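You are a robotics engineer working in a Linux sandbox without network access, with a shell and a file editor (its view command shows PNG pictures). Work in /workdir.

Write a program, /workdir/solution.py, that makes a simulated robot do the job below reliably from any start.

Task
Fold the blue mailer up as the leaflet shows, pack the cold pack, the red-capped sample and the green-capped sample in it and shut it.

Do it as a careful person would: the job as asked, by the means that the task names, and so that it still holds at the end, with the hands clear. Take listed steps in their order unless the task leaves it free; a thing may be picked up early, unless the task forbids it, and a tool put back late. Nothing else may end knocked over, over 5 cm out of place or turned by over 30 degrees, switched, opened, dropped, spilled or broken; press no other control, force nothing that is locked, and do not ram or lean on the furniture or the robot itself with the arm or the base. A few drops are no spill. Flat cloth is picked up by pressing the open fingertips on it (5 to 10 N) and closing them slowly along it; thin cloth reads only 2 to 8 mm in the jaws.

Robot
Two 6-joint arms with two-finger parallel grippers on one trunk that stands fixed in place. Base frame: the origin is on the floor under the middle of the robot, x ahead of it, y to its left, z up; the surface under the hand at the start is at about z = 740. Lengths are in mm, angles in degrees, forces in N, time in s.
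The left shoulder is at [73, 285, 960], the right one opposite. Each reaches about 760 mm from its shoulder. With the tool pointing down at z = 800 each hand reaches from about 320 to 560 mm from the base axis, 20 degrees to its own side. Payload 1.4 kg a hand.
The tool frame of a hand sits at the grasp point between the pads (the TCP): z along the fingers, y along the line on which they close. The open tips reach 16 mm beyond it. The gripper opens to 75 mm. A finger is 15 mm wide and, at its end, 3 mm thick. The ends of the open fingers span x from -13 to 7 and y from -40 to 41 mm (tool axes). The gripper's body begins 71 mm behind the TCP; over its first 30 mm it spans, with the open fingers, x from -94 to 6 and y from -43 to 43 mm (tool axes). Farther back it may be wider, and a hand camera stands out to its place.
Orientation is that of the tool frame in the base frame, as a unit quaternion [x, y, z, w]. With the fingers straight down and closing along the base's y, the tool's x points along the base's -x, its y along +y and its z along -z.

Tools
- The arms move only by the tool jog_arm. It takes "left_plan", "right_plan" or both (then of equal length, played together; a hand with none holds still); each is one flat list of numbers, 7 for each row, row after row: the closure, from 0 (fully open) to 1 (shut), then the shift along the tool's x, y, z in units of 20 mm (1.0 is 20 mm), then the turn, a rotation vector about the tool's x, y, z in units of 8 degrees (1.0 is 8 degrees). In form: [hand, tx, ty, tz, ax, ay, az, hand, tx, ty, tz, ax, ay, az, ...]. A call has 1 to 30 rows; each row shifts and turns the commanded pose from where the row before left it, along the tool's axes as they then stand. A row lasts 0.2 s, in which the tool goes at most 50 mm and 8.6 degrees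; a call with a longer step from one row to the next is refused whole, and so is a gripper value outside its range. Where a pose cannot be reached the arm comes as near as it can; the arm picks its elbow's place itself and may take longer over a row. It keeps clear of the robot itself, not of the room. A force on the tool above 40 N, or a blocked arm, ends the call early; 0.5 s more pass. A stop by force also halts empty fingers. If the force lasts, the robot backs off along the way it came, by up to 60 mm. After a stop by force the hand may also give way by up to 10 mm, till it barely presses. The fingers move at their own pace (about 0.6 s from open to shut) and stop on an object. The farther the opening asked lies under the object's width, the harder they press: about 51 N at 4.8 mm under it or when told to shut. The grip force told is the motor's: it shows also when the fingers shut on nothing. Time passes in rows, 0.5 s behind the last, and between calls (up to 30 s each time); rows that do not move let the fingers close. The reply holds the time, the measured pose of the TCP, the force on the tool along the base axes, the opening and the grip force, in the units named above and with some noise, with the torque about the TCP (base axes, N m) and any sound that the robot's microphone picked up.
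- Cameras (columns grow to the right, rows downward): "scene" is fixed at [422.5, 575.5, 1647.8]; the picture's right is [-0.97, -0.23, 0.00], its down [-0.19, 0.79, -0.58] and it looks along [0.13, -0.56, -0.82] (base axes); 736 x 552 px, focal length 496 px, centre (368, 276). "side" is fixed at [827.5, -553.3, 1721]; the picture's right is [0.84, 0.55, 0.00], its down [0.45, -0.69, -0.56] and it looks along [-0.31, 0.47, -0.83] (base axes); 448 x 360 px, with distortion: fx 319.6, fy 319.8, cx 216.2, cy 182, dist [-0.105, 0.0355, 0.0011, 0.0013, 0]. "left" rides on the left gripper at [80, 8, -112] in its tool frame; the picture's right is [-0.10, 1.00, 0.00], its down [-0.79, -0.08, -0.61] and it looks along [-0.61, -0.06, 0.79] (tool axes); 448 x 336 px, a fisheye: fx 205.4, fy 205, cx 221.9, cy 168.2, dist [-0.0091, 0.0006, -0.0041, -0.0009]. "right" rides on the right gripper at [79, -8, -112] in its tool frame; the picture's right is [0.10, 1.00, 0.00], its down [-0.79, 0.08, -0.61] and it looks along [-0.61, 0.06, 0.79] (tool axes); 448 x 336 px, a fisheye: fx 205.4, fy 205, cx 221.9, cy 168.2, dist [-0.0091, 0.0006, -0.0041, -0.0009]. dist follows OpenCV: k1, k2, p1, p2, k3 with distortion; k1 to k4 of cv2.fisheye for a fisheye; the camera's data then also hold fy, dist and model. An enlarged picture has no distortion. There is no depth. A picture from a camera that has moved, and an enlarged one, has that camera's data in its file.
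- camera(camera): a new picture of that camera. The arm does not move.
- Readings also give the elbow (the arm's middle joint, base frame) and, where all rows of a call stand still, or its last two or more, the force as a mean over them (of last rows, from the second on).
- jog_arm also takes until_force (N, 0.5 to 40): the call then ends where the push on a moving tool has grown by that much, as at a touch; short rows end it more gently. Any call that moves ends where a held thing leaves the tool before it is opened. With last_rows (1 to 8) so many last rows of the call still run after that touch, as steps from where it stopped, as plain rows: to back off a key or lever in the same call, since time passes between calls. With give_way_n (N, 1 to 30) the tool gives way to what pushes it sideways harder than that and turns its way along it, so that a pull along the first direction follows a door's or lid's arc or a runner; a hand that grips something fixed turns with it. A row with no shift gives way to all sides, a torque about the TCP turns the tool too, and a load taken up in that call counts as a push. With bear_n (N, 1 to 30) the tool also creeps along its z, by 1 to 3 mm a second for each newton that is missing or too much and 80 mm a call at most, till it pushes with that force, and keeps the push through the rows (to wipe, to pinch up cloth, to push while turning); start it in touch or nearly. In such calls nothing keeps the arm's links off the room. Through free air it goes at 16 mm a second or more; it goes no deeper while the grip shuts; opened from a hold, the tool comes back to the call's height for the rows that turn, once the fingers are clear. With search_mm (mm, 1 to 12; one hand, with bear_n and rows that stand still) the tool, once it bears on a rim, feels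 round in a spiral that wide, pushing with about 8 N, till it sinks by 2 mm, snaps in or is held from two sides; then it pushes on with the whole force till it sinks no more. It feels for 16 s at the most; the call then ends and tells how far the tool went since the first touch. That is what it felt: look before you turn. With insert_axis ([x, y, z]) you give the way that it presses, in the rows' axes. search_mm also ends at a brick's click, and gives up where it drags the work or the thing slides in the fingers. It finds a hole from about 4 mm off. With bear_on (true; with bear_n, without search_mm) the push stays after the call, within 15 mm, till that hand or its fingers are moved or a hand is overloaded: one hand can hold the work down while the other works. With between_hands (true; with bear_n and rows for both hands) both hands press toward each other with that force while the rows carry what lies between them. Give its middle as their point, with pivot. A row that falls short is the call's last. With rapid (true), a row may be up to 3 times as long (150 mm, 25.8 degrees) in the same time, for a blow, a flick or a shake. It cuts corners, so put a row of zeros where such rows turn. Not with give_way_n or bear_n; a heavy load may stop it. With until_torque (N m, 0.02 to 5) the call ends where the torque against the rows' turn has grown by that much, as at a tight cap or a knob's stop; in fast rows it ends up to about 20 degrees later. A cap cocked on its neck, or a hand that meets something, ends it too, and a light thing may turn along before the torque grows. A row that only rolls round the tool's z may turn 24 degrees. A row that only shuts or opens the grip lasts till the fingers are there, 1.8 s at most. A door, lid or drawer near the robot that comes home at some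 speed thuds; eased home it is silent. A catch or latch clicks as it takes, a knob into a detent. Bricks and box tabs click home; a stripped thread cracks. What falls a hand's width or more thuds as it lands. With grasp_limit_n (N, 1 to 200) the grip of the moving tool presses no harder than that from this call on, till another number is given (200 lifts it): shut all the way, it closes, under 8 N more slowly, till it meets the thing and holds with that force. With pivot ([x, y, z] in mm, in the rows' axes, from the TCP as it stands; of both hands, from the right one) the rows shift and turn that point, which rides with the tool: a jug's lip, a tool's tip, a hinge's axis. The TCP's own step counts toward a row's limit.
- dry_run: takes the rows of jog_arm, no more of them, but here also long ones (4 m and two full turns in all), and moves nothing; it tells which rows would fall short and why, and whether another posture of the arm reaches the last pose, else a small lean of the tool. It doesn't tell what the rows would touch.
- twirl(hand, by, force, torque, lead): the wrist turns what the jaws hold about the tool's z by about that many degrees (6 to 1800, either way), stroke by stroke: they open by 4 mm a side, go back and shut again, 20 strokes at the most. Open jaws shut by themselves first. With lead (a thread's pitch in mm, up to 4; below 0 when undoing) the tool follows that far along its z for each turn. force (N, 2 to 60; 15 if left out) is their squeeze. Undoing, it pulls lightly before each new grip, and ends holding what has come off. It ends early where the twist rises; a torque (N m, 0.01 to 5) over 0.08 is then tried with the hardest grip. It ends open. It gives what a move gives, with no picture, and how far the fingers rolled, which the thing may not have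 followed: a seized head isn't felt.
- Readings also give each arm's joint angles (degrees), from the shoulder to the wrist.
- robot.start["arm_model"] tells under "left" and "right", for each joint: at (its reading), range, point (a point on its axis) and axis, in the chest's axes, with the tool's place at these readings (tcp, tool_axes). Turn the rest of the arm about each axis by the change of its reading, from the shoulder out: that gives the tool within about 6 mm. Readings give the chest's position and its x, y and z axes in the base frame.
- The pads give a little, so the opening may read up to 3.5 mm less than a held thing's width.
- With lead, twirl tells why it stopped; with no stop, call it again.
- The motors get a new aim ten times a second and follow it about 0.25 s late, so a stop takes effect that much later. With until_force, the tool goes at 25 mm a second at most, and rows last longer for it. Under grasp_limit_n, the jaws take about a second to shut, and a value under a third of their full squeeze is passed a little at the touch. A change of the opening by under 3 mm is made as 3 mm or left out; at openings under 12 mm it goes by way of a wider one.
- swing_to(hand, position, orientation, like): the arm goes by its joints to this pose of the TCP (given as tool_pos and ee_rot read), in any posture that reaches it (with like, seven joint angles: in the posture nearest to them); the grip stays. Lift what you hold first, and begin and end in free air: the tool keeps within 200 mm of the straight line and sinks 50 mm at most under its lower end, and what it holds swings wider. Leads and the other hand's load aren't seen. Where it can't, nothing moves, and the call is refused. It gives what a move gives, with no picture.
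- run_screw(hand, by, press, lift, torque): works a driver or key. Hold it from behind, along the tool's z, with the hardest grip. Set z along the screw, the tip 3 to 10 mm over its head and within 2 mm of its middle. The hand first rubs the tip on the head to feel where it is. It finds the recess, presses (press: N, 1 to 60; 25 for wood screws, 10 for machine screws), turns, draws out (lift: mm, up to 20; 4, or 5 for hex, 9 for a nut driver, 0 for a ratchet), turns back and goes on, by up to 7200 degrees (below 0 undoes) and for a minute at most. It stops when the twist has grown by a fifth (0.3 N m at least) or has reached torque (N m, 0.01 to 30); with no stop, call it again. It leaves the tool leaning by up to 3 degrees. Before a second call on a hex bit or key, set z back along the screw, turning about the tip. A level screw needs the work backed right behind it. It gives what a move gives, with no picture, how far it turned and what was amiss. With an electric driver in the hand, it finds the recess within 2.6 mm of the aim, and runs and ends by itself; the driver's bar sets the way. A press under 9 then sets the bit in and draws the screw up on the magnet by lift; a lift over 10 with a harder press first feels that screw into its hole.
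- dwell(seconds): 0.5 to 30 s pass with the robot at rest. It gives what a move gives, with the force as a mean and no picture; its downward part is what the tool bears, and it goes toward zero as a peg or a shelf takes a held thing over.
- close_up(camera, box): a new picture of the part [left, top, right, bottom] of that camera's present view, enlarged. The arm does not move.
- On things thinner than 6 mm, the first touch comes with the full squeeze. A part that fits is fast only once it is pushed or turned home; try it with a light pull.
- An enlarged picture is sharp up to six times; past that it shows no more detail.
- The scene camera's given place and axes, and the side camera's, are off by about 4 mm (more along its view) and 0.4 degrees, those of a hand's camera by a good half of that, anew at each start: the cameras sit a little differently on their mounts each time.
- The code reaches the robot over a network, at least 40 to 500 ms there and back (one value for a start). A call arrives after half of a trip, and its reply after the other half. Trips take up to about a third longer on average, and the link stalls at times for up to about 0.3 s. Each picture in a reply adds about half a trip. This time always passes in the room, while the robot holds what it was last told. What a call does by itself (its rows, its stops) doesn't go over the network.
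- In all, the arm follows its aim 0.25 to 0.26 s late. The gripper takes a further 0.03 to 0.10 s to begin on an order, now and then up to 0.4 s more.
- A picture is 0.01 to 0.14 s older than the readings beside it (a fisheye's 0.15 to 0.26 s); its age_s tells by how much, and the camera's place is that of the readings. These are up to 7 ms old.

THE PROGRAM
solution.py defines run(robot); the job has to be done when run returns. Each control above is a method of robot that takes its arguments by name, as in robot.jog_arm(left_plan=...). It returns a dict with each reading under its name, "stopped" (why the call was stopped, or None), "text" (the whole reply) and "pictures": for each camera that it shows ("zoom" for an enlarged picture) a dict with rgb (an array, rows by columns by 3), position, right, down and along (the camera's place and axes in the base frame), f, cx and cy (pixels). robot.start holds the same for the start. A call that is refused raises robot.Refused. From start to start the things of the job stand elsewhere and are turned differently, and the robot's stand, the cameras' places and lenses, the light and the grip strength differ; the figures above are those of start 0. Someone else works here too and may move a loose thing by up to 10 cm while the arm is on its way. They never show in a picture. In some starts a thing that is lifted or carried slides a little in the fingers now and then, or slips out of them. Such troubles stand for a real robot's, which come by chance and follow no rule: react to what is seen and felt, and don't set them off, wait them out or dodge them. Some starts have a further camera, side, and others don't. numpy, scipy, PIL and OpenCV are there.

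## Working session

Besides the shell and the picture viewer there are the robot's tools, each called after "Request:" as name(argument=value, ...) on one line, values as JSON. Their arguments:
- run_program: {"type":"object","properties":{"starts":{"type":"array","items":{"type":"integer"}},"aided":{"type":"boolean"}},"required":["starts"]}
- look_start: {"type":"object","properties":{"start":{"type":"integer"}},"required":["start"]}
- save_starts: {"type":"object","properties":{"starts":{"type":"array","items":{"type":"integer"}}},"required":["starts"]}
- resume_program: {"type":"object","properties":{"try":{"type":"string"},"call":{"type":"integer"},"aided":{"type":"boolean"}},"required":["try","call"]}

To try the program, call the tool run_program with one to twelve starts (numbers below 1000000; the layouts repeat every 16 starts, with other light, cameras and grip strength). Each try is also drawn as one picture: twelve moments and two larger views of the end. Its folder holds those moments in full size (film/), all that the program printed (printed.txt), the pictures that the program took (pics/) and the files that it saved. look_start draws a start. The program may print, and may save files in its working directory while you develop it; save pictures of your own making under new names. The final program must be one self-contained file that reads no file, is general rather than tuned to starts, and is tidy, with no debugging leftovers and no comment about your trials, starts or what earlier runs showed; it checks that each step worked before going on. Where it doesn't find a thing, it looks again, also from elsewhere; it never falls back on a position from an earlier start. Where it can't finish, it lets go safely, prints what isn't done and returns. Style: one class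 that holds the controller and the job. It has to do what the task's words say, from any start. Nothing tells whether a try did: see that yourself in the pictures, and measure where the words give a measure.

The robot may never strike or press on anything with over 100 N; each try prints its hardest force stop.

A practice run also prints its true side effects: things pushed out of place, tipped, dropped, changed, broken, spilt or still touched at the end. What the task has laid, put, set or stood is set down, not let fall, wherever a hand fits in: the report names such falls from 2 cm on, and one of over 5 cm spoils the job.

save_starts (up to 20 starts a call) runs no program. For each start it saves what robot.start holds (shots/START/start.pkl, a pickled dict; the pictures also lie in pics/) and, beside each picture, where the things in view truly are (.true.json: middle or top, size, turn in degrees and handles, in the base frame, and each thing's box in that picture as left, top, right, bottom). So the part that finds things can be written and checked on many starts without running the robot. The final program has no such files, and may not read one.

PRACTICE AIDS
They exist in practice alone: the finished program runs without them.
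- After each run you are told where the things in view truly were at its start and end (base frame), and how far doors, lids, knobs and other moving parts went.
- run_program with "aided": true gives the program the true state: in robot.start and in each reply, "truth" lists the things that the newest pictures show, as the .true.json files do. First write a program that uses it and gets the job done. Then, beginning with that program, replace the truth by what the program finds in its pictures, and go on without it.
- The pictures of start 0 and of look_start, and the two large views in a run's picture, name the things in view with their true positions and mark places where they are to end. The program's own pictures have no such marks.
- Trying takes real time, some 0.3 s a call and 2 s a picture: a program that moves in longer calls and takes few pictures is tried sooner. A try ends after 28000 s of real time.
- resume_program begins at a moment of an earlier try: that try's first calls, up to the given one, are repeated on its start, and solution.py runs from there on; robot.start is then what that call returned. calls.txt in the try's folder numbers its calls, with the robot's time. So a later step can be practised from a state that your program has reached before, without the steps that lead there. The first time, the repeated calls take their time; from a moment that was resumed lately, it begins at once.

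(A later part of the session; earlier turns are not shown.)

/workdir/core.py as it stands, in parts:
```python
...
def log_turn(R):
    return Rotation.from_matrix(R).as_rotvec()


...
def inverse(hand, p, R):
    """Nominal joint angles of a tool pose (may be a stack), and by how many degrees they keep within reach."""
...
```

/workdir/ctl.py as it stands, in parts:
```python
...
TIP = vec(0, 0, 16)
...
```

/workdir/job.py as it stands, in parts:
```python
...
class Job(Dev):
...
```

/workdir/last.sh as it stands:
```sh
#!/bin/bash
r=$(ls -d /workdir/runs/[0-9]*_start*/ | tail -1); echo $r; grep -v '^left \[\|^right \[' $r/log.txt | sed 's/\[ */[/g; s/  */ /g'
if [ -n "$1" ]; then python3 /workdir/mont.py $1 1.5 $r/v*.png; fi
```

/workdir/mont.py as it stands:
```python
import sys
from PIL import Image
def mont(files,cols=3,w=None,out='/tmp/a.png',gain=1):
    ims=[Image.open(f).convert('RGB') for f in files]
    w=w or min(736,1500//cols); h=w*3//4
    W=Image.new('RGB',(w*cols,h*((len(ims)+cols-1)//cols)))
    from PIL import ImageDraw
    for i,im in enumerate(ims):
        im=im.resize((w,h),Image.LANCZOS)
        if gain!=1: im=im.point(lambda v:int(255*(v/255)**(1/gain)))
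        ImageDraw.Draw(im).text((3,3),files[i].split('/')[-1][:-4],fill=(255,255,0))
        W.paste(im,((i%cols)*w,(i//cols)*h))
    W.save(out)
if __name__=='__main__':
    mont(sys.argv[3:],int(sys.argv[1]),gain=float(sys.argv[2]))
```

```bash
cd /workdir; ./last.sh 2
```

```text
/workdir/runs/022_start6/
20 pry l[-89. 101.4 39.8] e[-1. 0.9 -4.1] F[0. -5. -1.] lfe=38 box[399 61 742] 0 t0
22 pried lfe=17 box[399 61 742] 0 t0
37 under l[-109.5 104.5 2.6] e[-1. 4.5 -0.1] F[0.4 -8.1 -4.3] lfe=45 box[399 60 741] 0 t0
39 20 l[-111.8 99.9 8.6] e[-2. 4.9 -6.3] F[1.1 -1.7 1.5] lfe=51 F=5 box[398 60 741] 1 t0
42 45 l[-108.2 93. 27.4] e[-5.2 8. -10.4] F[2.5 -5.4 1.1] lfe=83 rbe=1 F=2 ro=1 box[394 56 741] 4 t0
44 90 l[-53.1 82.1 60.3] e[12.8 2.1 3.8] F[0.7 -2. -1.7] lfe=46 rbe=1 ro=1 box[394 56 741] 4 t0
47 140 l[-17.2 84.4 35.3] e[6.1 4.4 -6.2] F[-0.7 -1.1 -2. ] lfe=46 rbe=1 ro=1 box[394 56 741] 4 t0
48 top -0.2 l[-26.7 81. 39.1] e[-3.5 1. -2.4] F[-0.5 -1.8 -0.9] lfe=46 rbe=1 ro=1 box[394 56 741] 4 t0
57 held l[-27.2 80.5 39.4] e[-4. 0.5 -2. ] F[-0.5 -1.3 -0.5] lfe=46 rbe=1 ro=1 box[394 56 741] 4 t0
63 done lfe=44 rbe=1 ro=1 box[394 56 741] 4 t0
```

```bash
cd /workdir; ls; cat core.py
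```

```text
__pycache__
core.py
ctl.py
fing.py
fitfk.py
geo0.py
id1.py
id2.py
id3.py
id4.py
id5.py
id6.py
ik1.py
job.py
kin.py
last.sh
lib0.py
mont.py
pics
rect.py
runs
shots
solution.py
start0
t1.py
t2.py
vis0.py
import cv2
import numpy as np
from scipy.optimize import least_squares
from scipy.spatial.transform import Rotation

HANDS = ("left", "right")
SIDE = {"left": 1, "right": -1}
TABLE = 740.0


def vec(*a):
    return np.array(a, float)


def turn(v):
    """Rotation matrix of a rotation vector in radians."""
    return cv2.Rodrigues(np.asarray(v, float))[0]


def log_turn(R):
    return Rotation.from_matrix(R).as_rotvec()


def about(axis, degrees):
    """Rotation (or a stack of them) about a coordinate axis."""
    a = np.radians(degrees)
    c, s = np.cos(a), np.sin(a)
    i, j = (axis + 1) % 3, (axis + 2) % 3
    R = np.zeros(np.shape(a) + (3, 3))
    R[..., axis, axis] = 1
    R[..., i, i] = R[..., j, j] = c
    R[..., j, i], R[..., i, j] = s, -s
    return R


def rx(a):
    return about(0, a)


def ry(a):
    return about(1, a)


def rz(a):
    return about(2, a)


def apply(R, v):
    return (R @ np.asarray(v, float)[..., None])[..., 0]


DOWN = np.diag([-1.0, 1.0, -1.0])

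# Arm: joint axes and links with the upper arm upright and the forearm and the tool pointing ahead.
AXES = (2, 1, 1, 1, 2, 0)
LINKS = vec([20, 0, 41], [0, 0, 264], [245, 0, 60], [74, 0, 0], [35.3, 0, 0], [131, 0, -44])
FLANGE = vec([0, 0, 1], [0, 1, 0], [-1, 0, 0])
LOW, HIGH = vec(-148, -88, -88, -88, -88, -118), vec(148, 118, 85, 88, 88, 118)


def forward(hand, q, joints=False):
    """Nominal tool pose at the joint angles q (degrees; may be a stack)."""
    p, R, places = vec(60, 300 * SIDE[hand], 919), np.eye(3), []
    for i in range(6):
        R = R @ about(AXES[i], q[..., i])
        p = p + R @ LINKS[i]
        places.append(p)
    return (p, R @ FLANGE, places) if joints else (p, R @ FLANGE)


def inverse(hand, p, R):
    """Nominal joint angles of a tool pose (may be a stack), and by how many degrees they keep within reach."""
    w = p - apply(R, (44, 0, 166.3)) - (60, 300 * SIDE[hand], 960)
    yaw = np.degrees(np.arctan2(w[..., 1], w[..., 0]))
    M = rz(-yaw) @ R @ FLANGE.T
    pitch = np.arctan2(-M[..., 2, 0], M[..., 0, 0])
    pitch = np.where(pitch < -2, pitch + 2 * np.pi, pitch)
    sway = np.degrees(np.arcsin(np.clip(M[..., 1, 0], -1, 1)))
    roll = np.degrees(np.arctan2(-M[..., 1, 2], M[..., 1, 1]))
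    out, up = np.hypot(w[..., 0], w[..., 1]) - 20 - 74 * np.cos(pitch), w[..., 2] + 74 * np.sin(pitch)
    fore = np.hypot(245, 60)
    c = (out ** 2 + up ** 2 - 264 ** 2 - fore ** 2) / (2 * 264 * fore)
    bend = np.arccos(np.clip(c, -1, 1))
    shoulder = np.degrees(np.arctan2(out, up) - np.arctan2(fore * np.sin(bend), 264 + fore * np.cos(bend)))
    elbow = np.degrees(bend - np.arctan2(245, 60))
    q = np.stack([yaw, shoulder, elbow, np.degrees(pitch) - shoulder - elbow, sway, roll], -1)
    room = np.minimum(np.minimum(q - LOW, HIGH - q).min(-1), np.where(c < 1, np.degrees(bend) - 12, -12 - 500 * (c - 1)))
    return q, room


GAIN = vec(80, 80, 80, 10, 10, 10) * 1000 * np.pi / 180


def levers(hand, q, point):
    """Torque at each joint (N mm) for each newton along x, y, z at a point of the tool."""
    p, R, places, axes = vec(60, 300 * SIDE[hand], 919), np.eye(3), [], []
    for i in range(6):
        R = R @ about(AXES[i], q[..., i])
        places.append(p + 0 * R[..., 0])
        axes.append(R[..., AXES[i]])
        p = p + R @ LINKS[i]
    p = p + apply(R @ FLANGE, point)
    return np.stack([np.cross(a, p - o) for a, o in zip(axes, places)], -2)


def side_tool(s, rise, yaw=0, roll=0, pitch=0):
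    """A tool that comes from side s at this rise; yaw swings it away from the robot, roll turns its back down, pitch points it ahead."""
    return rz(-s * yaw) @ ry(-pitch) @ rx(-s * (90 - rise)) @ rz(s * roll) @ DOWN


def extent(R, n):
    """How far the shut fingertips stand out from their middle along n."""
    return 5.75 * abs(R[:, 0] @ n) + 2 * abs(R[:, 1] @ n)


UP = vec(0, 0, 1)
# The blank: each panel's parent, its crease (a point and the axis) and its outline, as it lies flat.
PANELS = {"floor": (None, None, None, [(-61.5, -98.3), (61.5, -98.3), (61.5, 98.3), (-61.5, 98.3)]),
          "front": ("floor", (-61.5, 0), (0, 1), [(-61.5, 95.6), (-134.4, 95.6), (-134.4, 11), (-126.6, 7.8), (-123.4, 0), (-126.6, -7.8), (-134.4, -11), (-134.4, -95.6), (-61.5, -95.6)]),
          "back": ("floor", (61.5, 0), (0, -1), [(61.5, -95.6), (134.5, -95.6), (134.5, 95.6), (61.5, 95.6)]),
          "lid": ("back", (134.5, 0), (0, -1), [(134.5, -88), (255.5, -88), (255.5, 88), (134.5, 88)]),
          "tuck": ("lid", (255.5, 0), (0, -1), [(255.5, -83.6), (300, -83.6), (316, -77), (322.4, -61), (322.4, 61), (316, 77), (300, 83.6), (255.5, 83.6)])}
for _s in (1, -1):
    for _name, _parent, _y, _edge in (
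            ("front ear", "front", 95, [(-65, 95), (-69, 152.4), (-116, 152.4), (-130.4, 127.6), (-132.8, 95)]),
            ("back ear", "back", 95, [(132.8, 95), (130.4, 127.6), (116, 152.4), (69, 152.4), (65, 95)]),
            ("wing", "lid", 88, [(248.8, 88), (226.8, 152.4), (189.6, 152.4), (167, 135.6), (151, 119.6), (142, 105.6), (138.4, 88)]),
            ("outer", "floor", 98.3, [(62.8, 98.3), (62.8, 171.3), (-62.8, 171.3), (-62.8, 98.3)]),
            ("top", ("outer", _s), 171.3, [(60, 171.3), (60, 178), (-60, 178), (-60, 171.3)]),
            ("inner", ("top", _s), 178, [(59, 178), (56, 250), (-56, 250), (-59, 178)])):
        PANELS[_name, _s] = (_parent, (0, _y * _s), (_s, 0), [(x, y * _s) for x, y in _edge[::_s]])


def lie(panel, folds):
    """Rotation and shift that take a panel's middle plane from the flat blank to its place in the box frame."""
    parent, point, axis, _ = PANELS[panel]
    if parent is None:
        return np.eye(3), vec(0, 0, 1.5)
    R, t = lie(parent, folds)
    Q, o = turn(vec(*axis, 0) * np.radians(folds.get(panel, 0))), vec(*point, 0)
    return R @ Q, t + R @ (o - Q @ o)
```

```bash
cd /workdir; cat ctl.py; cat job.py; cat solution.py; cat last.sh
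```

```text
from core import *
import vis0, pickle, os, sys
from PIL import Image
np.set_printoptions(precision=1, suppress=True, linewidth=200)
TIP = vec(0, 0, 16)
class Trouble(Exception): pass
def frame(cam): return np.array([cam['right'],cam['down'],cam['along']]).T
def tool(z,x=(-1,0,0),y=None):
    z=vec(*z);z/=np.linalg.norm(z)
    if y is not None: x=np.cross(y,z)
    x=vec(*x);x=x-z*(x@z);x/=np.linalg.norm(x)
    return np.array([x,np.cross(z,x),z]).T
def sag(hand,q):
    p,R,pl=forward(hand,q,True)
    g=np.zeros(q.shape); c=p+apply(R,(-40,0,-90)); yaw=rz(q[...,0])
    ax=yaw[...,:,1]
    g[...,3]=np.sum(np.cross(c-pl[2],(0,0,-1))*ax,-1)/150
    g[...,4]=np.sum(np.cross(c-pl[3],(0,0,-1))*(yaw@ry(q[...,1:4].sum(-1)))[...,:,2],-1)/150
    return g
class Control:
    def __init__(s,robot):
        s.robot=robot; s.now=robot.start
        s.cal={h:np.zeros(22) for h in HANDS}
        s.friction={h:vec(.22,.9,.55,.5,.5,.45) for h in HANDS}; s.bias={h:np.zeros(6) for h in HANDS}
        s.want={};s.slip={};s.aim={};s.gap={};s.goal={};s.push={}
        if 'left_tool_pos' in s.now:
          for h in HANDS: s.resync(h); s.gap[h]=75.
    def reading(s,h): return vec(*s.now[h+'_tool_pos']),Rotation.from_quat(s.now[h+'_ee_rot']).as_matrix()
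    def angles(s,h): return inverse(h,*s.reading(h))[0]
    def resync(s,h):
        s.push[h]=np.zeros(3); s.aim[h]=s.reading(h); s.want[h]=s.angles(h); s.slip[h]=np.zeros(6); s.goal[h]=s.model(h,s.want[h],s.slip[h])
    def model(s,h,q,slip,x=None):
        x=s.cal[h] if x is None else x
        p,R=forward(h,q+x[:6]+x[18]*sag(h,q)-slip*x[[19,20,20,21,21,21]]); Q=turn(np.radians(x[9:12])); o=vec(400,0,TABLE)
        R=Q@R
        return apply(Q,p-o)+o+x[6:9]+apply(R,TIP),R
    def pose(s,h): return s.model(h,s.angles(h),s.slip[h])
    def solve(s,h,p,R):
        x=s.cal[h]; Q=turn(np.radians(x[9:12])); o=vec(400,0,TABLE)
        q,_=inverse(h,apply(Q.T,p-apply(R,TIP)-o-x[6:9])+o,Q.T@R)
        q=q-x[:6]-x[18]*sag(h,q)
        return q,np.minimum(_+8,inverse(h,*forward(h,q))[1])
    def swing(s,h,p,R):
        q,room=s.solve(h,p,R); a,B=forward(h,q)
        s.now=s.robot.swing_to(hand=h,position=a.tolist(),orientation=Rotation.from_matrix(B).as_quat().tolist())
        s.push[h]=np.zeros(3); s.aim[h]=(a,B); s.want[h]=q; s.slip[h]=np.clip((q-s.angles(h))/s.friction[h],-1,1); s.goal[h]=(p,R)
    def move(s,speed=150,**paths):
        "paths: per hand a list of (tip, R, gap)"
        dense={h:[] for h in paths}; last={h:(*s.goal[h],s.gap[h],s.push[h]) for h in paths}
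        paths={h:[k if len(k)>3 else (*k,np.zeros(3)) for k in v] for h,v in paths.items()}
        for k in range(max(map(len,paths.values()))):
            nxt={h:v[min(k,len(v)-1)] for h,v in paths.items()}
            w={h:log_turn(last[h][1].T@nxt[h][1]) for h in paths}
            n=max(1,*(int(np.ceil(max(np.linalg.norm(nxt[h][0]-last[h][0])/(speed*.2),np.linalg.norm(nxt[h][3]-last[h][3])/2.5,np.degrees(np.linalg.norm(w[h]))/min(6,speed/8))-1e-6)) for h in paths))
            for h in paths:
                a,b=last[h],nxt[h]
                dense[h]+=[(a[0]+(b[0]-a[0])*t,a[1]@turn(w[h]*t),a[2]+(b[2]-a[2])*t,a[3]+(b[3]-a[3])*t) for t in np.arange(1,n+1)/n]
            last=nxt
        plans={};states={}
        for h,v in dense.items():
            q,room=s.solve(h,np.array([k[0] for k in v]),np.array([k[1] for k in v]))
            if room.min()<1: raise Trouble(f'{h} hand out of reach {room.min():.0f} {v[room.argmin()][0]} {q[room.argmin()]}')
            q=q+apply(levers(h,q,TIP),np.array([k[3] for k in v]))/GAIN
            want,slip,(p,R)=s.want[h],s.slip[h],s.aim[h]; plans[h]=[]; states[h]=[]
            for qk,k in zip(q,v):
                slip=np.clip(slip+(qk-want)/.15,-1,1); want=qk
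                a,B=forward(h,np.clip(qk+slip*(s.friction[h]+s.cal[h][[19,20,20,21,21,21]])+s.bias[h],LOW,HIGH))
                d=R.T@(a-p); w=log_turn(R.T@B)
                d*=min(1,49/(np.linalg.norm(d)+1e-9)); w*=min(1,np.radians(8.5)/(np.linalg.norm(w)+1e-9))
                plans[h].append([1-k[2]/75,*(d/20),*(np.degrees(w)/8)]); p,R=p+R@d,R@turn(w)
                states[h].append((want,slip,(p,R),k))
        n=len(plans[h]); size=int(np.ceil(n/np.ceil(n/30)))
        for i in range(0,n,size):
            s.now=s.robot.jog_arm(**{h+'_plan':[float(x) for r in v[i:i+size] for x in r] for h,v in plans.items()})
            for h in plans:
                s.want[h],s.slip[h],s.aim[h],k=states[h][min(i+size,n)-1]; s.goal[h]=k[:2]; s.gap[h]=k[2]; s.push[h]=k[3]
            if s.now['stopped']:
                for h in plans: s.resync(h)
                raise Trouble('stopped: '+str(s.now['stopped']))
    def fit_arm(s,h,q,slip,pos,Rc,mp,mR):
        def res(x):
            p,R=s.model(h,q,slip,x); Rt=Rc@(turn(np.radians(x[15:18]))@mR).T; pt=pos+apply(Rt,TIP-mp-x[12:15])
            return np.r_[((pt-p)/.6).ravel(),(np.degrees(log_turn(Rt@R.transpose(0,2,1)))/.15).ravel(),(x-x0)/sd]
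        x0=np.r_[np.zeros(18),.6,.18,.05,.08]; sd=np.r_[[3]*6,[6]*3,[1]*3,[4]*3,[.3]*3,.4,.06,.04,.04]
        r=least_squares(res,x0,loss='soft_l1',f_scale=2); s.cal[h]=r.x
        return r.fun[:len(q)*3].reshape(-1,3).std(0)*.6
SH={'right front ear':'rfe','left front ear':'lfe','right back ear':'rbe','left back ear':'lbe','front wall':'F','back wall':'B','left outer wall':'lo','right outer wall':'ro','left wall top':'lt','right wall top':'rt','left inner wall':'li','right inner wall':'ri','lid':'lid','tuck flap':'tuck','left lid wing':'lw','right lid wing':'rw'}
class Dev(Control):
    def __init__(s,robot,load=None):
        super().__init__(robot); s.n=0; s.log=open('log.txt','w')
        s.cams=dict(robot.start['pictures'])
        if load: s.__dict__.update(pickle.load(open(load,'rb')))
        else: s.box()
    def save(s,name):
        pickle.dump({k:v for k,v in s.__dict__.items() if k not in('robot','log','n')},open(name+'.pkl','wb')); print('saved',name,'t',s.now['time_s'])
    def things(s): return {x['name']:x for x in s.now.get('truth',[])}
    def box(s):
        m=s.things().get('blue mailer')
        if m: s.c=vec(m['centre'][0],m['centre'][1],740); s.B=rz(m['yaw']+90)
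    def K(s,p,R,gap=0,finger=0,F=(0,0,0)):
        R=s.B@R; return s.c+s.B@vec(*p)-R[:,1]*finger*gap/2,R,gap,s.B@vec(*F)
    def force(s,h):
        q=s.angles(h); w=1/(s.friction[h]*GAIN); return np.linalg.lstsq(levers(h,q,TIP)*w[:,None],(inverse(h,*s.aim[h])[0]-q)*GAIN*w,rcond=None)[0]
    def say(s,tag='',hands=HANDS):
        t=s.things(); m=t.get('blue mailer',{}); o=f"{s.now['time_s']:.0f} {tag}"
        for h in hands:
            p,R=s.pose(h); o+=f" {h[0]}{s.B.T@(p-s.c)} e{p-s.goal[h][0]} F{s.force(h)}"
        o+=' '+' '.join(f"{v}={t['blue mailer '+k]['now']:.0f}" for k,v in SH.items() if 'blue mailer '+k in t and abs(t['blue mailer '+k]['now'])>.5)
        if m: o+=f" box{np.array(m['centre']).astype(int)} {m['yaw']+90:.0f} t{m.get('tilt')}"
        o+=' '.join(l for l in s.now['text'].split('\n') if 'sound' in l or 'hear' in l)
        print(o,file=s.log,flush=True)
    def cu(s,n,P=(0,0,30),w=200,c='scene'):
        cam=s.cams[c]; P=s.c+s.B@vec(*P); u,v=vis0.project(cam,P); w=w*cam['f']/((P-cam['position'])@cam['along'])
        H,Wd=cam['rgb'].shape[:2]
        r=s.robot.close_up(camera=c,box=[max(0,int(u-w)),max(0,int(v-w*.75)),min(Wd,int(u+w)),min(H,int(v+w*.75))])
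        s.n+=1; Image.fromarray(r['pictures']['zoom']['rgb']).save(f'v{s.n:02d}_{n}.png')
    def snap(s,n,c):
        r=s.robot.camera(camera=c); s.n+=1; Image.fromarray(r['pictures'][c]['rgb']).save(f'v{s.n:02d}_{n}.png')
    def oldcal(s,run):
        st,log=pickle.load(open(f'/workdir/runs/{run}.pkl','rb'))
        for h in HANDS:
            D=[]
            for e in log:
                if 'fit' not in e or e['h']!=h: continue
                r=e['r'];p=np.array(r[h+'_tool_pos']);R=Rotation.from_quat(r[h+'_ee_rot']).as_matrix()
                q=inverse(h,p,R)[0]; qc=inverse(h,*e['cmd'])[0]; c=e['pic']
                D.append((q,np.clip((qc-q)/s.friction[h],-1,1),e['fit'][0],e['fit'][1],R.T@(c['position']-p),R.T@frame(c)))
            q,sl,pos,Rc,mp,mR=map(np.array,zip(*D))
            print(h,s.fit_arm(h,q,sl,pos,Rc,mp.mean(0),Rotation.from_matrix(mR).mean().as_matrix()),s.cal[h].round(2).tolist(),file=s.log)
            s.resync(h)
from ctl import *
OTHER={'left':'right','right':'left'}
TN={'front':'front wall','back':'back wall','lid':'lid','tuck':'tuck flap'}
for _s,_n in((1,'left'),(-1,'right')):
    for a,b in(('front ear','front ear'),('back ear','back ear'),('wing','lid wing'),('outer','outer wall'),('top','wall top'),('inner','inner wall')): TN[a,_s]=_n+' '+b
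def cs(a): return np.cos(np.radians(a)),np.sin(np.radians(a))
class Job(Dev):
    def ang(s,k): return s.things().get('blue mailer '+TN[k],{}).get('now',np.nan)
    def wait(s,t): s.now=s.robot.dwell(seconds=t)
    def go(s,h,speed,*w): s.move(speed,**{h:list(w)})
    def tip(s,h,finger=0):
        p,R=s.pose(h); return s.B.T@(p+R[:,1]*finger*s.now[h+'_finger_gap']/2-s.c)
    def room(s,h,*w): return s.solve(h,np.array([k[0] for k in w]),np.array([k[1] for k in w]))[1].min()
    def travel(s,h,w,speed=250):
        a,b=s.solve(h,*s.goal[h])[0],s.solve(h,*w[:2])[0]; n=max(1,int(np.abs(b-a).max()/6)); p0,g0=s.goal[h][0],s.gap[h]
        T=np.arange(1,n)/n
        J=[(*s.model(h,a+(b-a)*t,0*a),g0+(w[2]-g0)*t) for t in T]+[w]
        L=[(p0+(w[0]-p0)*t,*k[1:]) for t,k in zip(T,J)]+[w]
        s.go(h,speed,*(L if s.room(h,*L)>2 else J))
    def rise(s,h,z,out=0):
        p,R=s.goal[h]; s.go(h,150,(p,R,s.gap[h]),(vec(p[0],p[1]+out*SIDE[h],max(p[2],TABLE+z)),R,s.gap[h]))
    def reaching(s,h,make,pitches=(0,8,16,24,32,40)):
        r=[s.room(h,*make(p)) for p in pitches]
        return make(pitches[next((i for i,v in enumerate(r) if v>12),int(np.argmax(r)))])
    def hold(s,h,x,y,force,rise=70,roll=0,pitch=0,against=0,z=3,high=100):
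        def make(p):
            R=side_tool(SIDE[h],rise,roll=roll,pitch=pitch+p); low=z+extent(R,UP)
            return [s.K((x,y,high),R),s.K((x,y,low+12),R),s.K((x,y,low),R),s.K((x,y,low),R,F=(0,-SIDE[h]*against,-force))]
        w=s.reaching(h,make); s.travel(h,w[0]); s.go(h,150,w[1]); s.go(h,30,*w[2:])
    def pry(s,h,x,hinge,edge,top=42,N=8):
        e=SIDE[h]; L=edge-hinge
        def make(p):
            R=side_tool(e,82,pitch=p); z=extent(R,UP); K=lambda y,dz,F=(0,0,0):s.K((x,e*y,z+dz),R,75,e,(0,e*F[1],F[2]))
            return [K(edge+10,90),K(edge+10,12),K(edge+6,0),K(edge+6,0,(0,0,-4)),K(edge,0,(0,-4,-4)),K(edge,0,(0,-N-2,-4)),
                    *[K(hinge+L*cs(a)[0],L*cs(a)[1],(0,-N*cs(a)[0],-N*cs(a)[1])) for a in np.arange(0,top+1,3)],K(hinge+L*cs(top)[0]+3,L*cs(top)[1]),K(edge+8,L*cs(top)[1]),K(edge+25,40)]
        w=s.reaching(h,make); s.travel(h,w[0]); s.go(h,150,w[1]); s.go(h,30,*w[2:4]); s.go(h,20,*w[4:6]); s.go(h,20,*w[6:-3]); s.wait(2); s.say('pry',[h]); s.go(h,60,*w[-3:])
    def touch(s,panel,folds,x,y,R,force=0,gap=0,clear=0):
        Q,t=lie(panel,folds); m=Q[:,2]
        return s.K(t+Q@vec(x,y,-1.5-clear-extent(R,m)),R,gap,F=m*force)
    def press_to(s,h,w,m,n=3):
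        "push on along m till the tip is there"
        m=s.B@m; p,R,gap,F=w
        for i in range(n):
            miss=(p-s.pose(h)[0])@m
            if abs(miss)<1: break
            J=levers(h,s.angles(h),TIP)@m; F=F+m*np.clip(miss/np.radians(J@(J/GAIN)),-2,2); s.go(h,60,(p,R,gap,F))
        return F@m
    def wall(s,h,name,top,under=True):
        e=SIDE[h]; w=1 if name=='back' else -1
        T=(0,20,45,90,140); tab=dict(front=((47,50,55,55,55),(100,95,85,80,80),(33,35,40,45,50),(0,-5,-10,-12,-5),(0,15,45,72,72)),
                                     back=((35,35,38,45,52),(101,100,92,82,80),(33,33,33,36,42),(-8,-8,0,8,5),(0,0,0,0,0)))[name]
        def at(a,clear=0):
            rho,y,rise,yaw,roll=(np.interp(a,T,v) for v in tab); R=side_tool(e,rise,yaw,roll)
            k=s.touch(name,{name:a},w*(61.5+rho),e*y,R,0 if clear else (a*.0008+.02)/rho*1000,clear=clear)
            k[0][2]=max(k[0][2],TABLE+1+extent(R,UP)); return k
        if under:
            k=at(0); out=lambda dy,dz:(k[0]+s.B@vec(0,e*dy,dz),k[1],0)
            s.travel(h,out(85,40)); s.go(h,80,out(70,2)); s.go(h,40,out(52,0),out(35,8),out(15,4),out(0,0)); s.say('under',[h]); a0=0
        for a,b in((a0,20),(20,45),(45,90),(90,top)):
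            if b<=top: s.go(h,50,*[at(x) for x in np.linspace(a,b,int((b-a)/6)+2)]); s.say(b,[h])
        f=s.press_to(h,at(top),lie(name,{name:top})[0][:,2]); s.say(f'top {f:.1f}',[h]); s.wait(8); s.say('held',[h]); s.cu('top')
        s.go(h,70,*[at(x,3) for x in np.linspace(top,max(45,top*.62-20),8)]); s.rise(h,0,90); s.rise(h,120); s.say('done',[])
import sys; sys.path.insert(0,'/workdir')
from job import *
def run(robot):
    d=Job(robot); d.oldcal('005_start6'); K=d.K
    try:
        d.travel('left',K((-60,260,150),DOWN,75))
        d.hold('right',-80,-50,16,against=2)
        d.pry('left',-88,95,152.4); d.say('pried',[])
        d.rise('right',40); d.hold('right',15,-50,10,rise=55,high=40); d.save('s1')
        d.wall('left','front',140); d.cu('end'); d.save('s2')
    except Trouble as e: print(e)
#!/bin/bash
r=$(ls -d /workdir/runs/[0-9]*_start*/ | tail -1); echo $r; grep -v '^left \[\|^right \[' $r/log.txt | sed 's/\[ */[/g; s/  */ /g'
if [ -n "$1" ]; then python3 /workdir/mont.py $1 1.5 $r/v*.png; fi
```

View /workdir/start0/pics/000_scene.png

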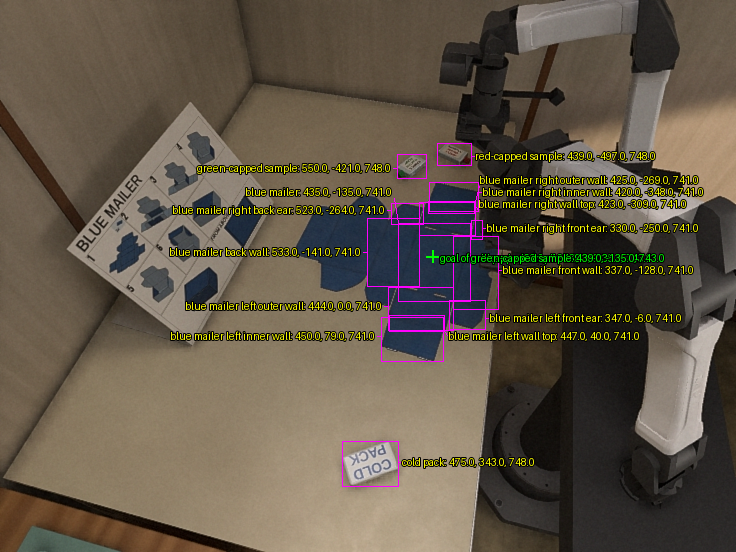

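```bash
cd /workdir; ./last.sh 2; ls runs/022_start6 runs/022_start6/pics; cat vis0.py; cat ik1.py; nproc
```

```text
/workdir/runs/022_start6/
20 pry l[-89. 101.4 39.8] e[-1. 0.9 -4.1] F[0. -5. -1.] lfe=38 box[399 61 742] 0 t0
22 pried lfe=17 box[399 61 742] 0 t0
37 under l[-109.5 104.5 2.6] e[-1. 4.5 -0.1] F[0.4 -8.1 -4.3] lfe=45 box[399 60 741] 0 t0
39 20 l[-111.8 99.9 8.6] e[-2. 4.9 -6.3] F[1.1 -1.7 1.5] lfe=51 F=5 box[398 60 741] 1 t0
42 45 l[-108.2 93. 27.4] e[-5.2 8. -10.4] F[2.5 -5.4 1.1] lfe=83 rbe=1 F=2 ro=1 box[394 56 741] 4 t0
44 90 l[-53.1 82.1 60.3] e[12.8 2.1 3.8] F[0.7 -2. -1.7] lfe=46 rbe=1 ro=1 box[394 56 741] 4 t0
47 140 l[-17.2 84.4 35.3] e[6.1 4.4 -6.2] F[-0.7 -1.1 -2. ] lfe=46 rbe=1 ro=1 box[394 56 741] 4 t0
48 top -0.2 l[-26.7 81. 39.1] e[-3.5 1. -2.4] F[-0.5 -1.8 -0.9] lfe=46 rbe=1 ro=1 box[394 56 741] 4 t0
57 held l[-27.2 80.5 39.4] e[-4. 0.5 -2. ] F[-0.5 -1.3 -0.5] lfe=46 rbe=1 ro=1 box[394 56 741] 4 t0
63 done lfe=44 rbe=1 ro=1 box[394 56 741] 4 t0
runs/022_start6:
calls.txt
film
film.png
log.txt
pics
printed.txt
s1.pkl
s2.pkl
solution.py
v01_top.png
v02_end.png

runs/022_start6/pics:
000_left.json
000_left.png
000_right.json
000_right.png
000_scene.json
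000_scene.png
000_side.json
000_side.png
034_zoom.json
034_zoom.png
039_zoom.json
039_zoom.png
from kin import *
import cv2
from scipy.ndimage import map_coordinates
def project(cam,P,pos=None,Rc=None):
    pos=cam['position'] if pos is None else pos
    Rc=np.array([cam['right'],cam['down'],cam['along']]).T if Rc is None else Rc
    v=(P-pos)@Rc
    if cam.get('model')=='fisheye':
        r=np.hypot(v[...,0],v[...,1])+1e-9; t=np.arctan2(r,v[...,2]); k=cam['dist']; t2=t*t
        s=t*(1+t2*(k[0]+t2*(k[1]+t2*(k[2]+t2*k[3]))))/r; x,y=v[...,0]*s,v[...,1]*s
    else:
        z=np.maximum(v[...,2],1); x,y=v[...,0]/z,v[...,1]/z
        if cam.get('model')=='radial':
            k=cam['dist']; r=x*x+y*y; s=1+r*(k[0]+r*(k[1]+r*k[4]))
            x,y=x*s+2*k[2]*x*y+k[3]*(r+2*x*x),y*s+k[2]*(r+2*y*y)+2*k[3]*x*y
    return np.stack([cam['cx']+cam['f']*x-.5,cam['cy']+cam.get('fy',cam['f'])*y-.5],-1)
HALF=[(-134.4,11),(-134.4,95.6),None,(-132.8,96),(-130.4,127.6),(-116,152.4),(-69,152.4),None,(-62.8,155),(-62.8,172),None,(-59.2,173),(-56,250),(-44,250),None,(-21,250),(21,250),None,(44,250),(56,250),(59.2,173),None,(62.8,172),(62.8,155),None,(69,152.4),(116,152.4),(130.4,127.6),(131.5,112),None,(142,105.6),(151,119.6),(167,135.6),(189.6,152.4),(226.8,152.4),(248.8,88),None,(257,83.6),(300,83.6),None,(322.4,61),(322.4,0)]
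def outline(step=5):
    P=[];N=[]
    for a,b in zip(HALF,HALF[1:]):
        if a is None or b is None: continue
        a=A(*a);b=A(*b);L=np.linalg.norm(b-a);t=(b-a)/L;n=max(1,int(L/step))
        for u in (np.arange(n)+.5)/n:
            for s in(1,-1):
                P.append([*( (a+(b-a)*u)*[1,s]),0]);N.append([-t[1],t[0]*s,0])
    return np.array(P),np.array(N)
OP,ON=outline()
def fit_flat(cam,c,B,widths=(30,30,22,14,8,4,3,3),dbg=None):
    "camera pose in the box frame"
    im=cv2.GaussianBlur(cam['rgb'].astype('f4'),(0,0),.6); lr=np.log(im+6)
    blue=lr[...,2]-lr[...,0]; red=im[...,0]
    Rc=np.array([cam['right'],cam['down'],cam['along']]).T; u,_,v=np.linalg.svd(Rc); Rc=B.T@u@v; pos=B.T@(cam['position']-c)
    p0,R0=pos.copy(),Rc.copy()
    for w in widths:
        P=OP.copy(); P[:,2]=np.where(((pos-P)*ON).sum(1)>0,0,3)
        uv=project(cam,P,pos,Rc); T=np.cross(ON,[0,0,1]); t=project(cam,P+T,pos,Rc)-uv; n=t[:,::-1]*[1,-1]; n/=np.linalg.norm(n,axis=1)[:,None]
        n*=np.sign(((project(cam,P+ON,pos,Rc)-uv)*n).sum(1))[:,None]
        s=np.arange(-w-6,w+6.1,.5); S=uv[:,None]+s[None,:,None]*n[:,None]
        smp=lambda I:cv2.remap(I,S[...,0].astype('f4'),S[...,1].astype('f4'),cv2.INTER_LINEAR)
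        b=smp(blue); r=smp(red); k=np.arange(12,len(s)-12)
        good=(b[:,k-10]>.3)&(b[:,k+6]<.1)&(r[:,k+6]>2*r[:,k-10])
        g=(r[:,k+1]-r[:,k-1])*good/(r[:,k+6]+10)*(1-.3*np.abs(s[k])/w); i=g.argmax(1); ok=g.max(1)>.08
        j=k[i]; a=np.arange(len(j)); win=j[:,None]+np.arange(-4,5); d=np.maximum(r[a[:,None],win+1]-r[a[:,None],win-1],0)+1e-6
        off=(d*s[win]).sum(1)/d.sum(1)
        tgt=uv+off[:,None]*n
        for it in range(4):
            uv=project(cam,P,pos,Rc); e=((tgt-uv)*n).sum(1)
            J=np.stack([((project(cam,P,pos+dd[:3],rv(dd[3:]/200)@Rc)-uv)*n).sum(1)/.01 for dd in np.eye(6)*.01],1)
            wt=ok/(1+(e/(w/5))**2)**2; H=J.T@(J*wt[:,None]); d=np.linalg.solve(H+np.eye(6)*w*.02,J.T@(wt*e))
            pos=pos+d[:3]; Rc=rv(d[3:]/200)@Rc
    if dbg:
        o=cv2.resize(cam['rgb'][...,::-1],None,fx=2,fy=2)
        for p,k in zip(project(cam,P,pos,Rc),wt): cv2.circle(o,tuple(int(x) for x in p*2+1),1,(0,255,0) if k>.3 else (0,0,255),-1)
        cv2.imwrite(dbg,o)
    return pos,Rc,p0,R0,H,(wt>.3).sum(),np.sqrt((wt*e*e).sum()/wt.sum())
from ctl import *
np.set_printoptions(precision=0)
def side(s,eps,psi,roll):
    # hand direction: elevation eps, displaced toward +X by psi; roll>0: blade down
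    return rz(-s*psi)@rx(-s*(90-eps))@rz(s*roll)@DOWN
def room(h,p,R): 
    q,r=inverse(h,vec(*p)+(0,0,740)-R@TIP,R); return f'{r:.0f}{q}'
for cy in(0,100,-135):
  print('cy',cy)
  cx=345
  for tag,p,a in(('F0',(-100,100,2),(42,0,0)),('F45',(-95,90,30),(42,-10,45)),('F90',(-66,85,50),(45,-10,80)),('F90up',(-66,85,50),(48,-10,-90)),('F140',(-25,85,38),(55,0,80)),('F90yaw',(-66,85,50),(45,-40,20)),
     ('B0',(97,100,2),(40,-8,0)),('B90',(66,88,40),(40,8,0)),('lift',(93,115,0),(82,0,0)),('liftF',(-93,115,0),(82,0,0)),('roll',(0,95,25),(90,0,0)),('roll45',(0,120,100),(45,0,0)),('wing',(30,100,140),(10,0,-90)),('wingdn',(30,100,140),(10,0,90)),('wing40',(30,100,140),(40,0,-90))):
    print(' ',tag,room('left',vec(*p)+(cx,cy,0),side(1,*a)),end=';')
  print()
2
```

View /tmp/a.png

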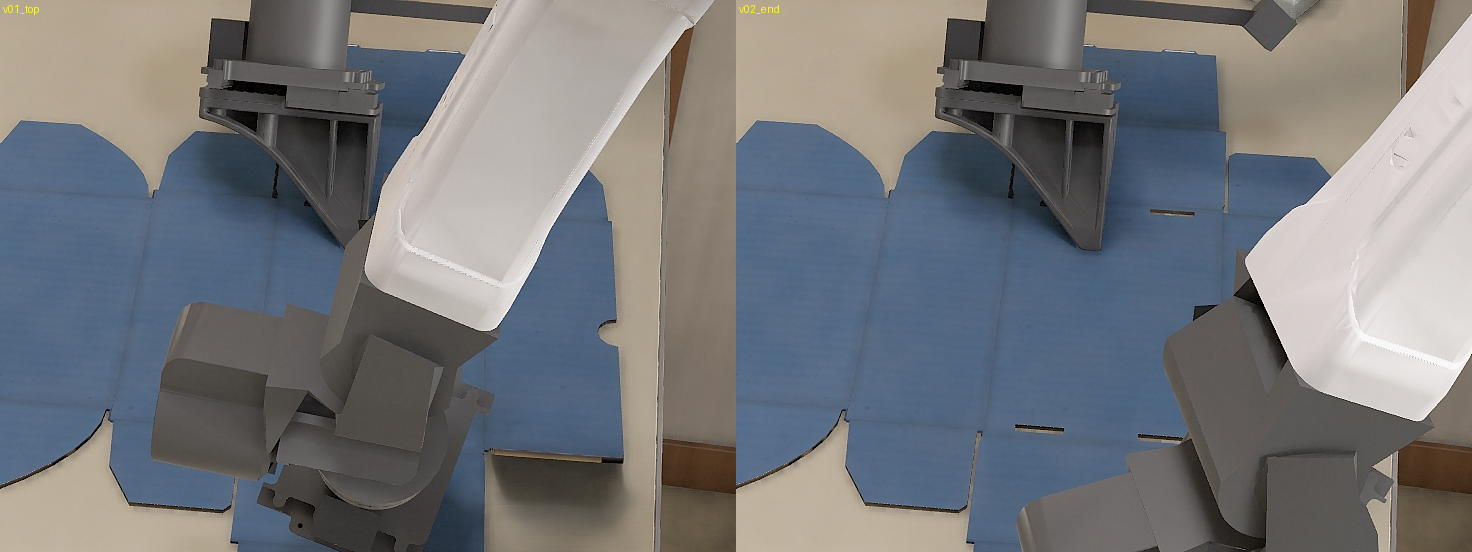

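```bash
cd /workdir
cat > solution.py <<'E'
import sys; sys.path.insert(0,'/workdir')
from job import *
def run(robot):
    d=Job(robot); h='left'
    def probe(p,R):
        a,B=d.aim[h]; P=p-R@TIP; mid=P+(60,0,90); w=log_turn(B.T@R)
        rows=[0,*(B.T@(mid-a)/20),*(np.degrees(w)/8),0,*(R.T@(P-mid)/20),0,0,0]
        r=robot.dry_run(left_plan=[float(x) for x in rows]); return r
    first=True
    for roll in (90,-90):
      for rise in (90,75):
        for y in (30,80,130,180):
            o=[]
            for x in (200,230,260):
                R=rx(-(90-rise))@ry(-8)@rz(roll)@DOWN; p=vec(x+37,y,746)
                r=probe(p,R); q,room=inverse(h,p-R@TIP,R)
                if first: print(r,file=d.log); first=False
                o.append(f"{room:.0f} {r['text'][:150]}")
            print(roll,rise,y,o,file=d.log)
    d.log.flush()
E
```

```text
(no output)
```

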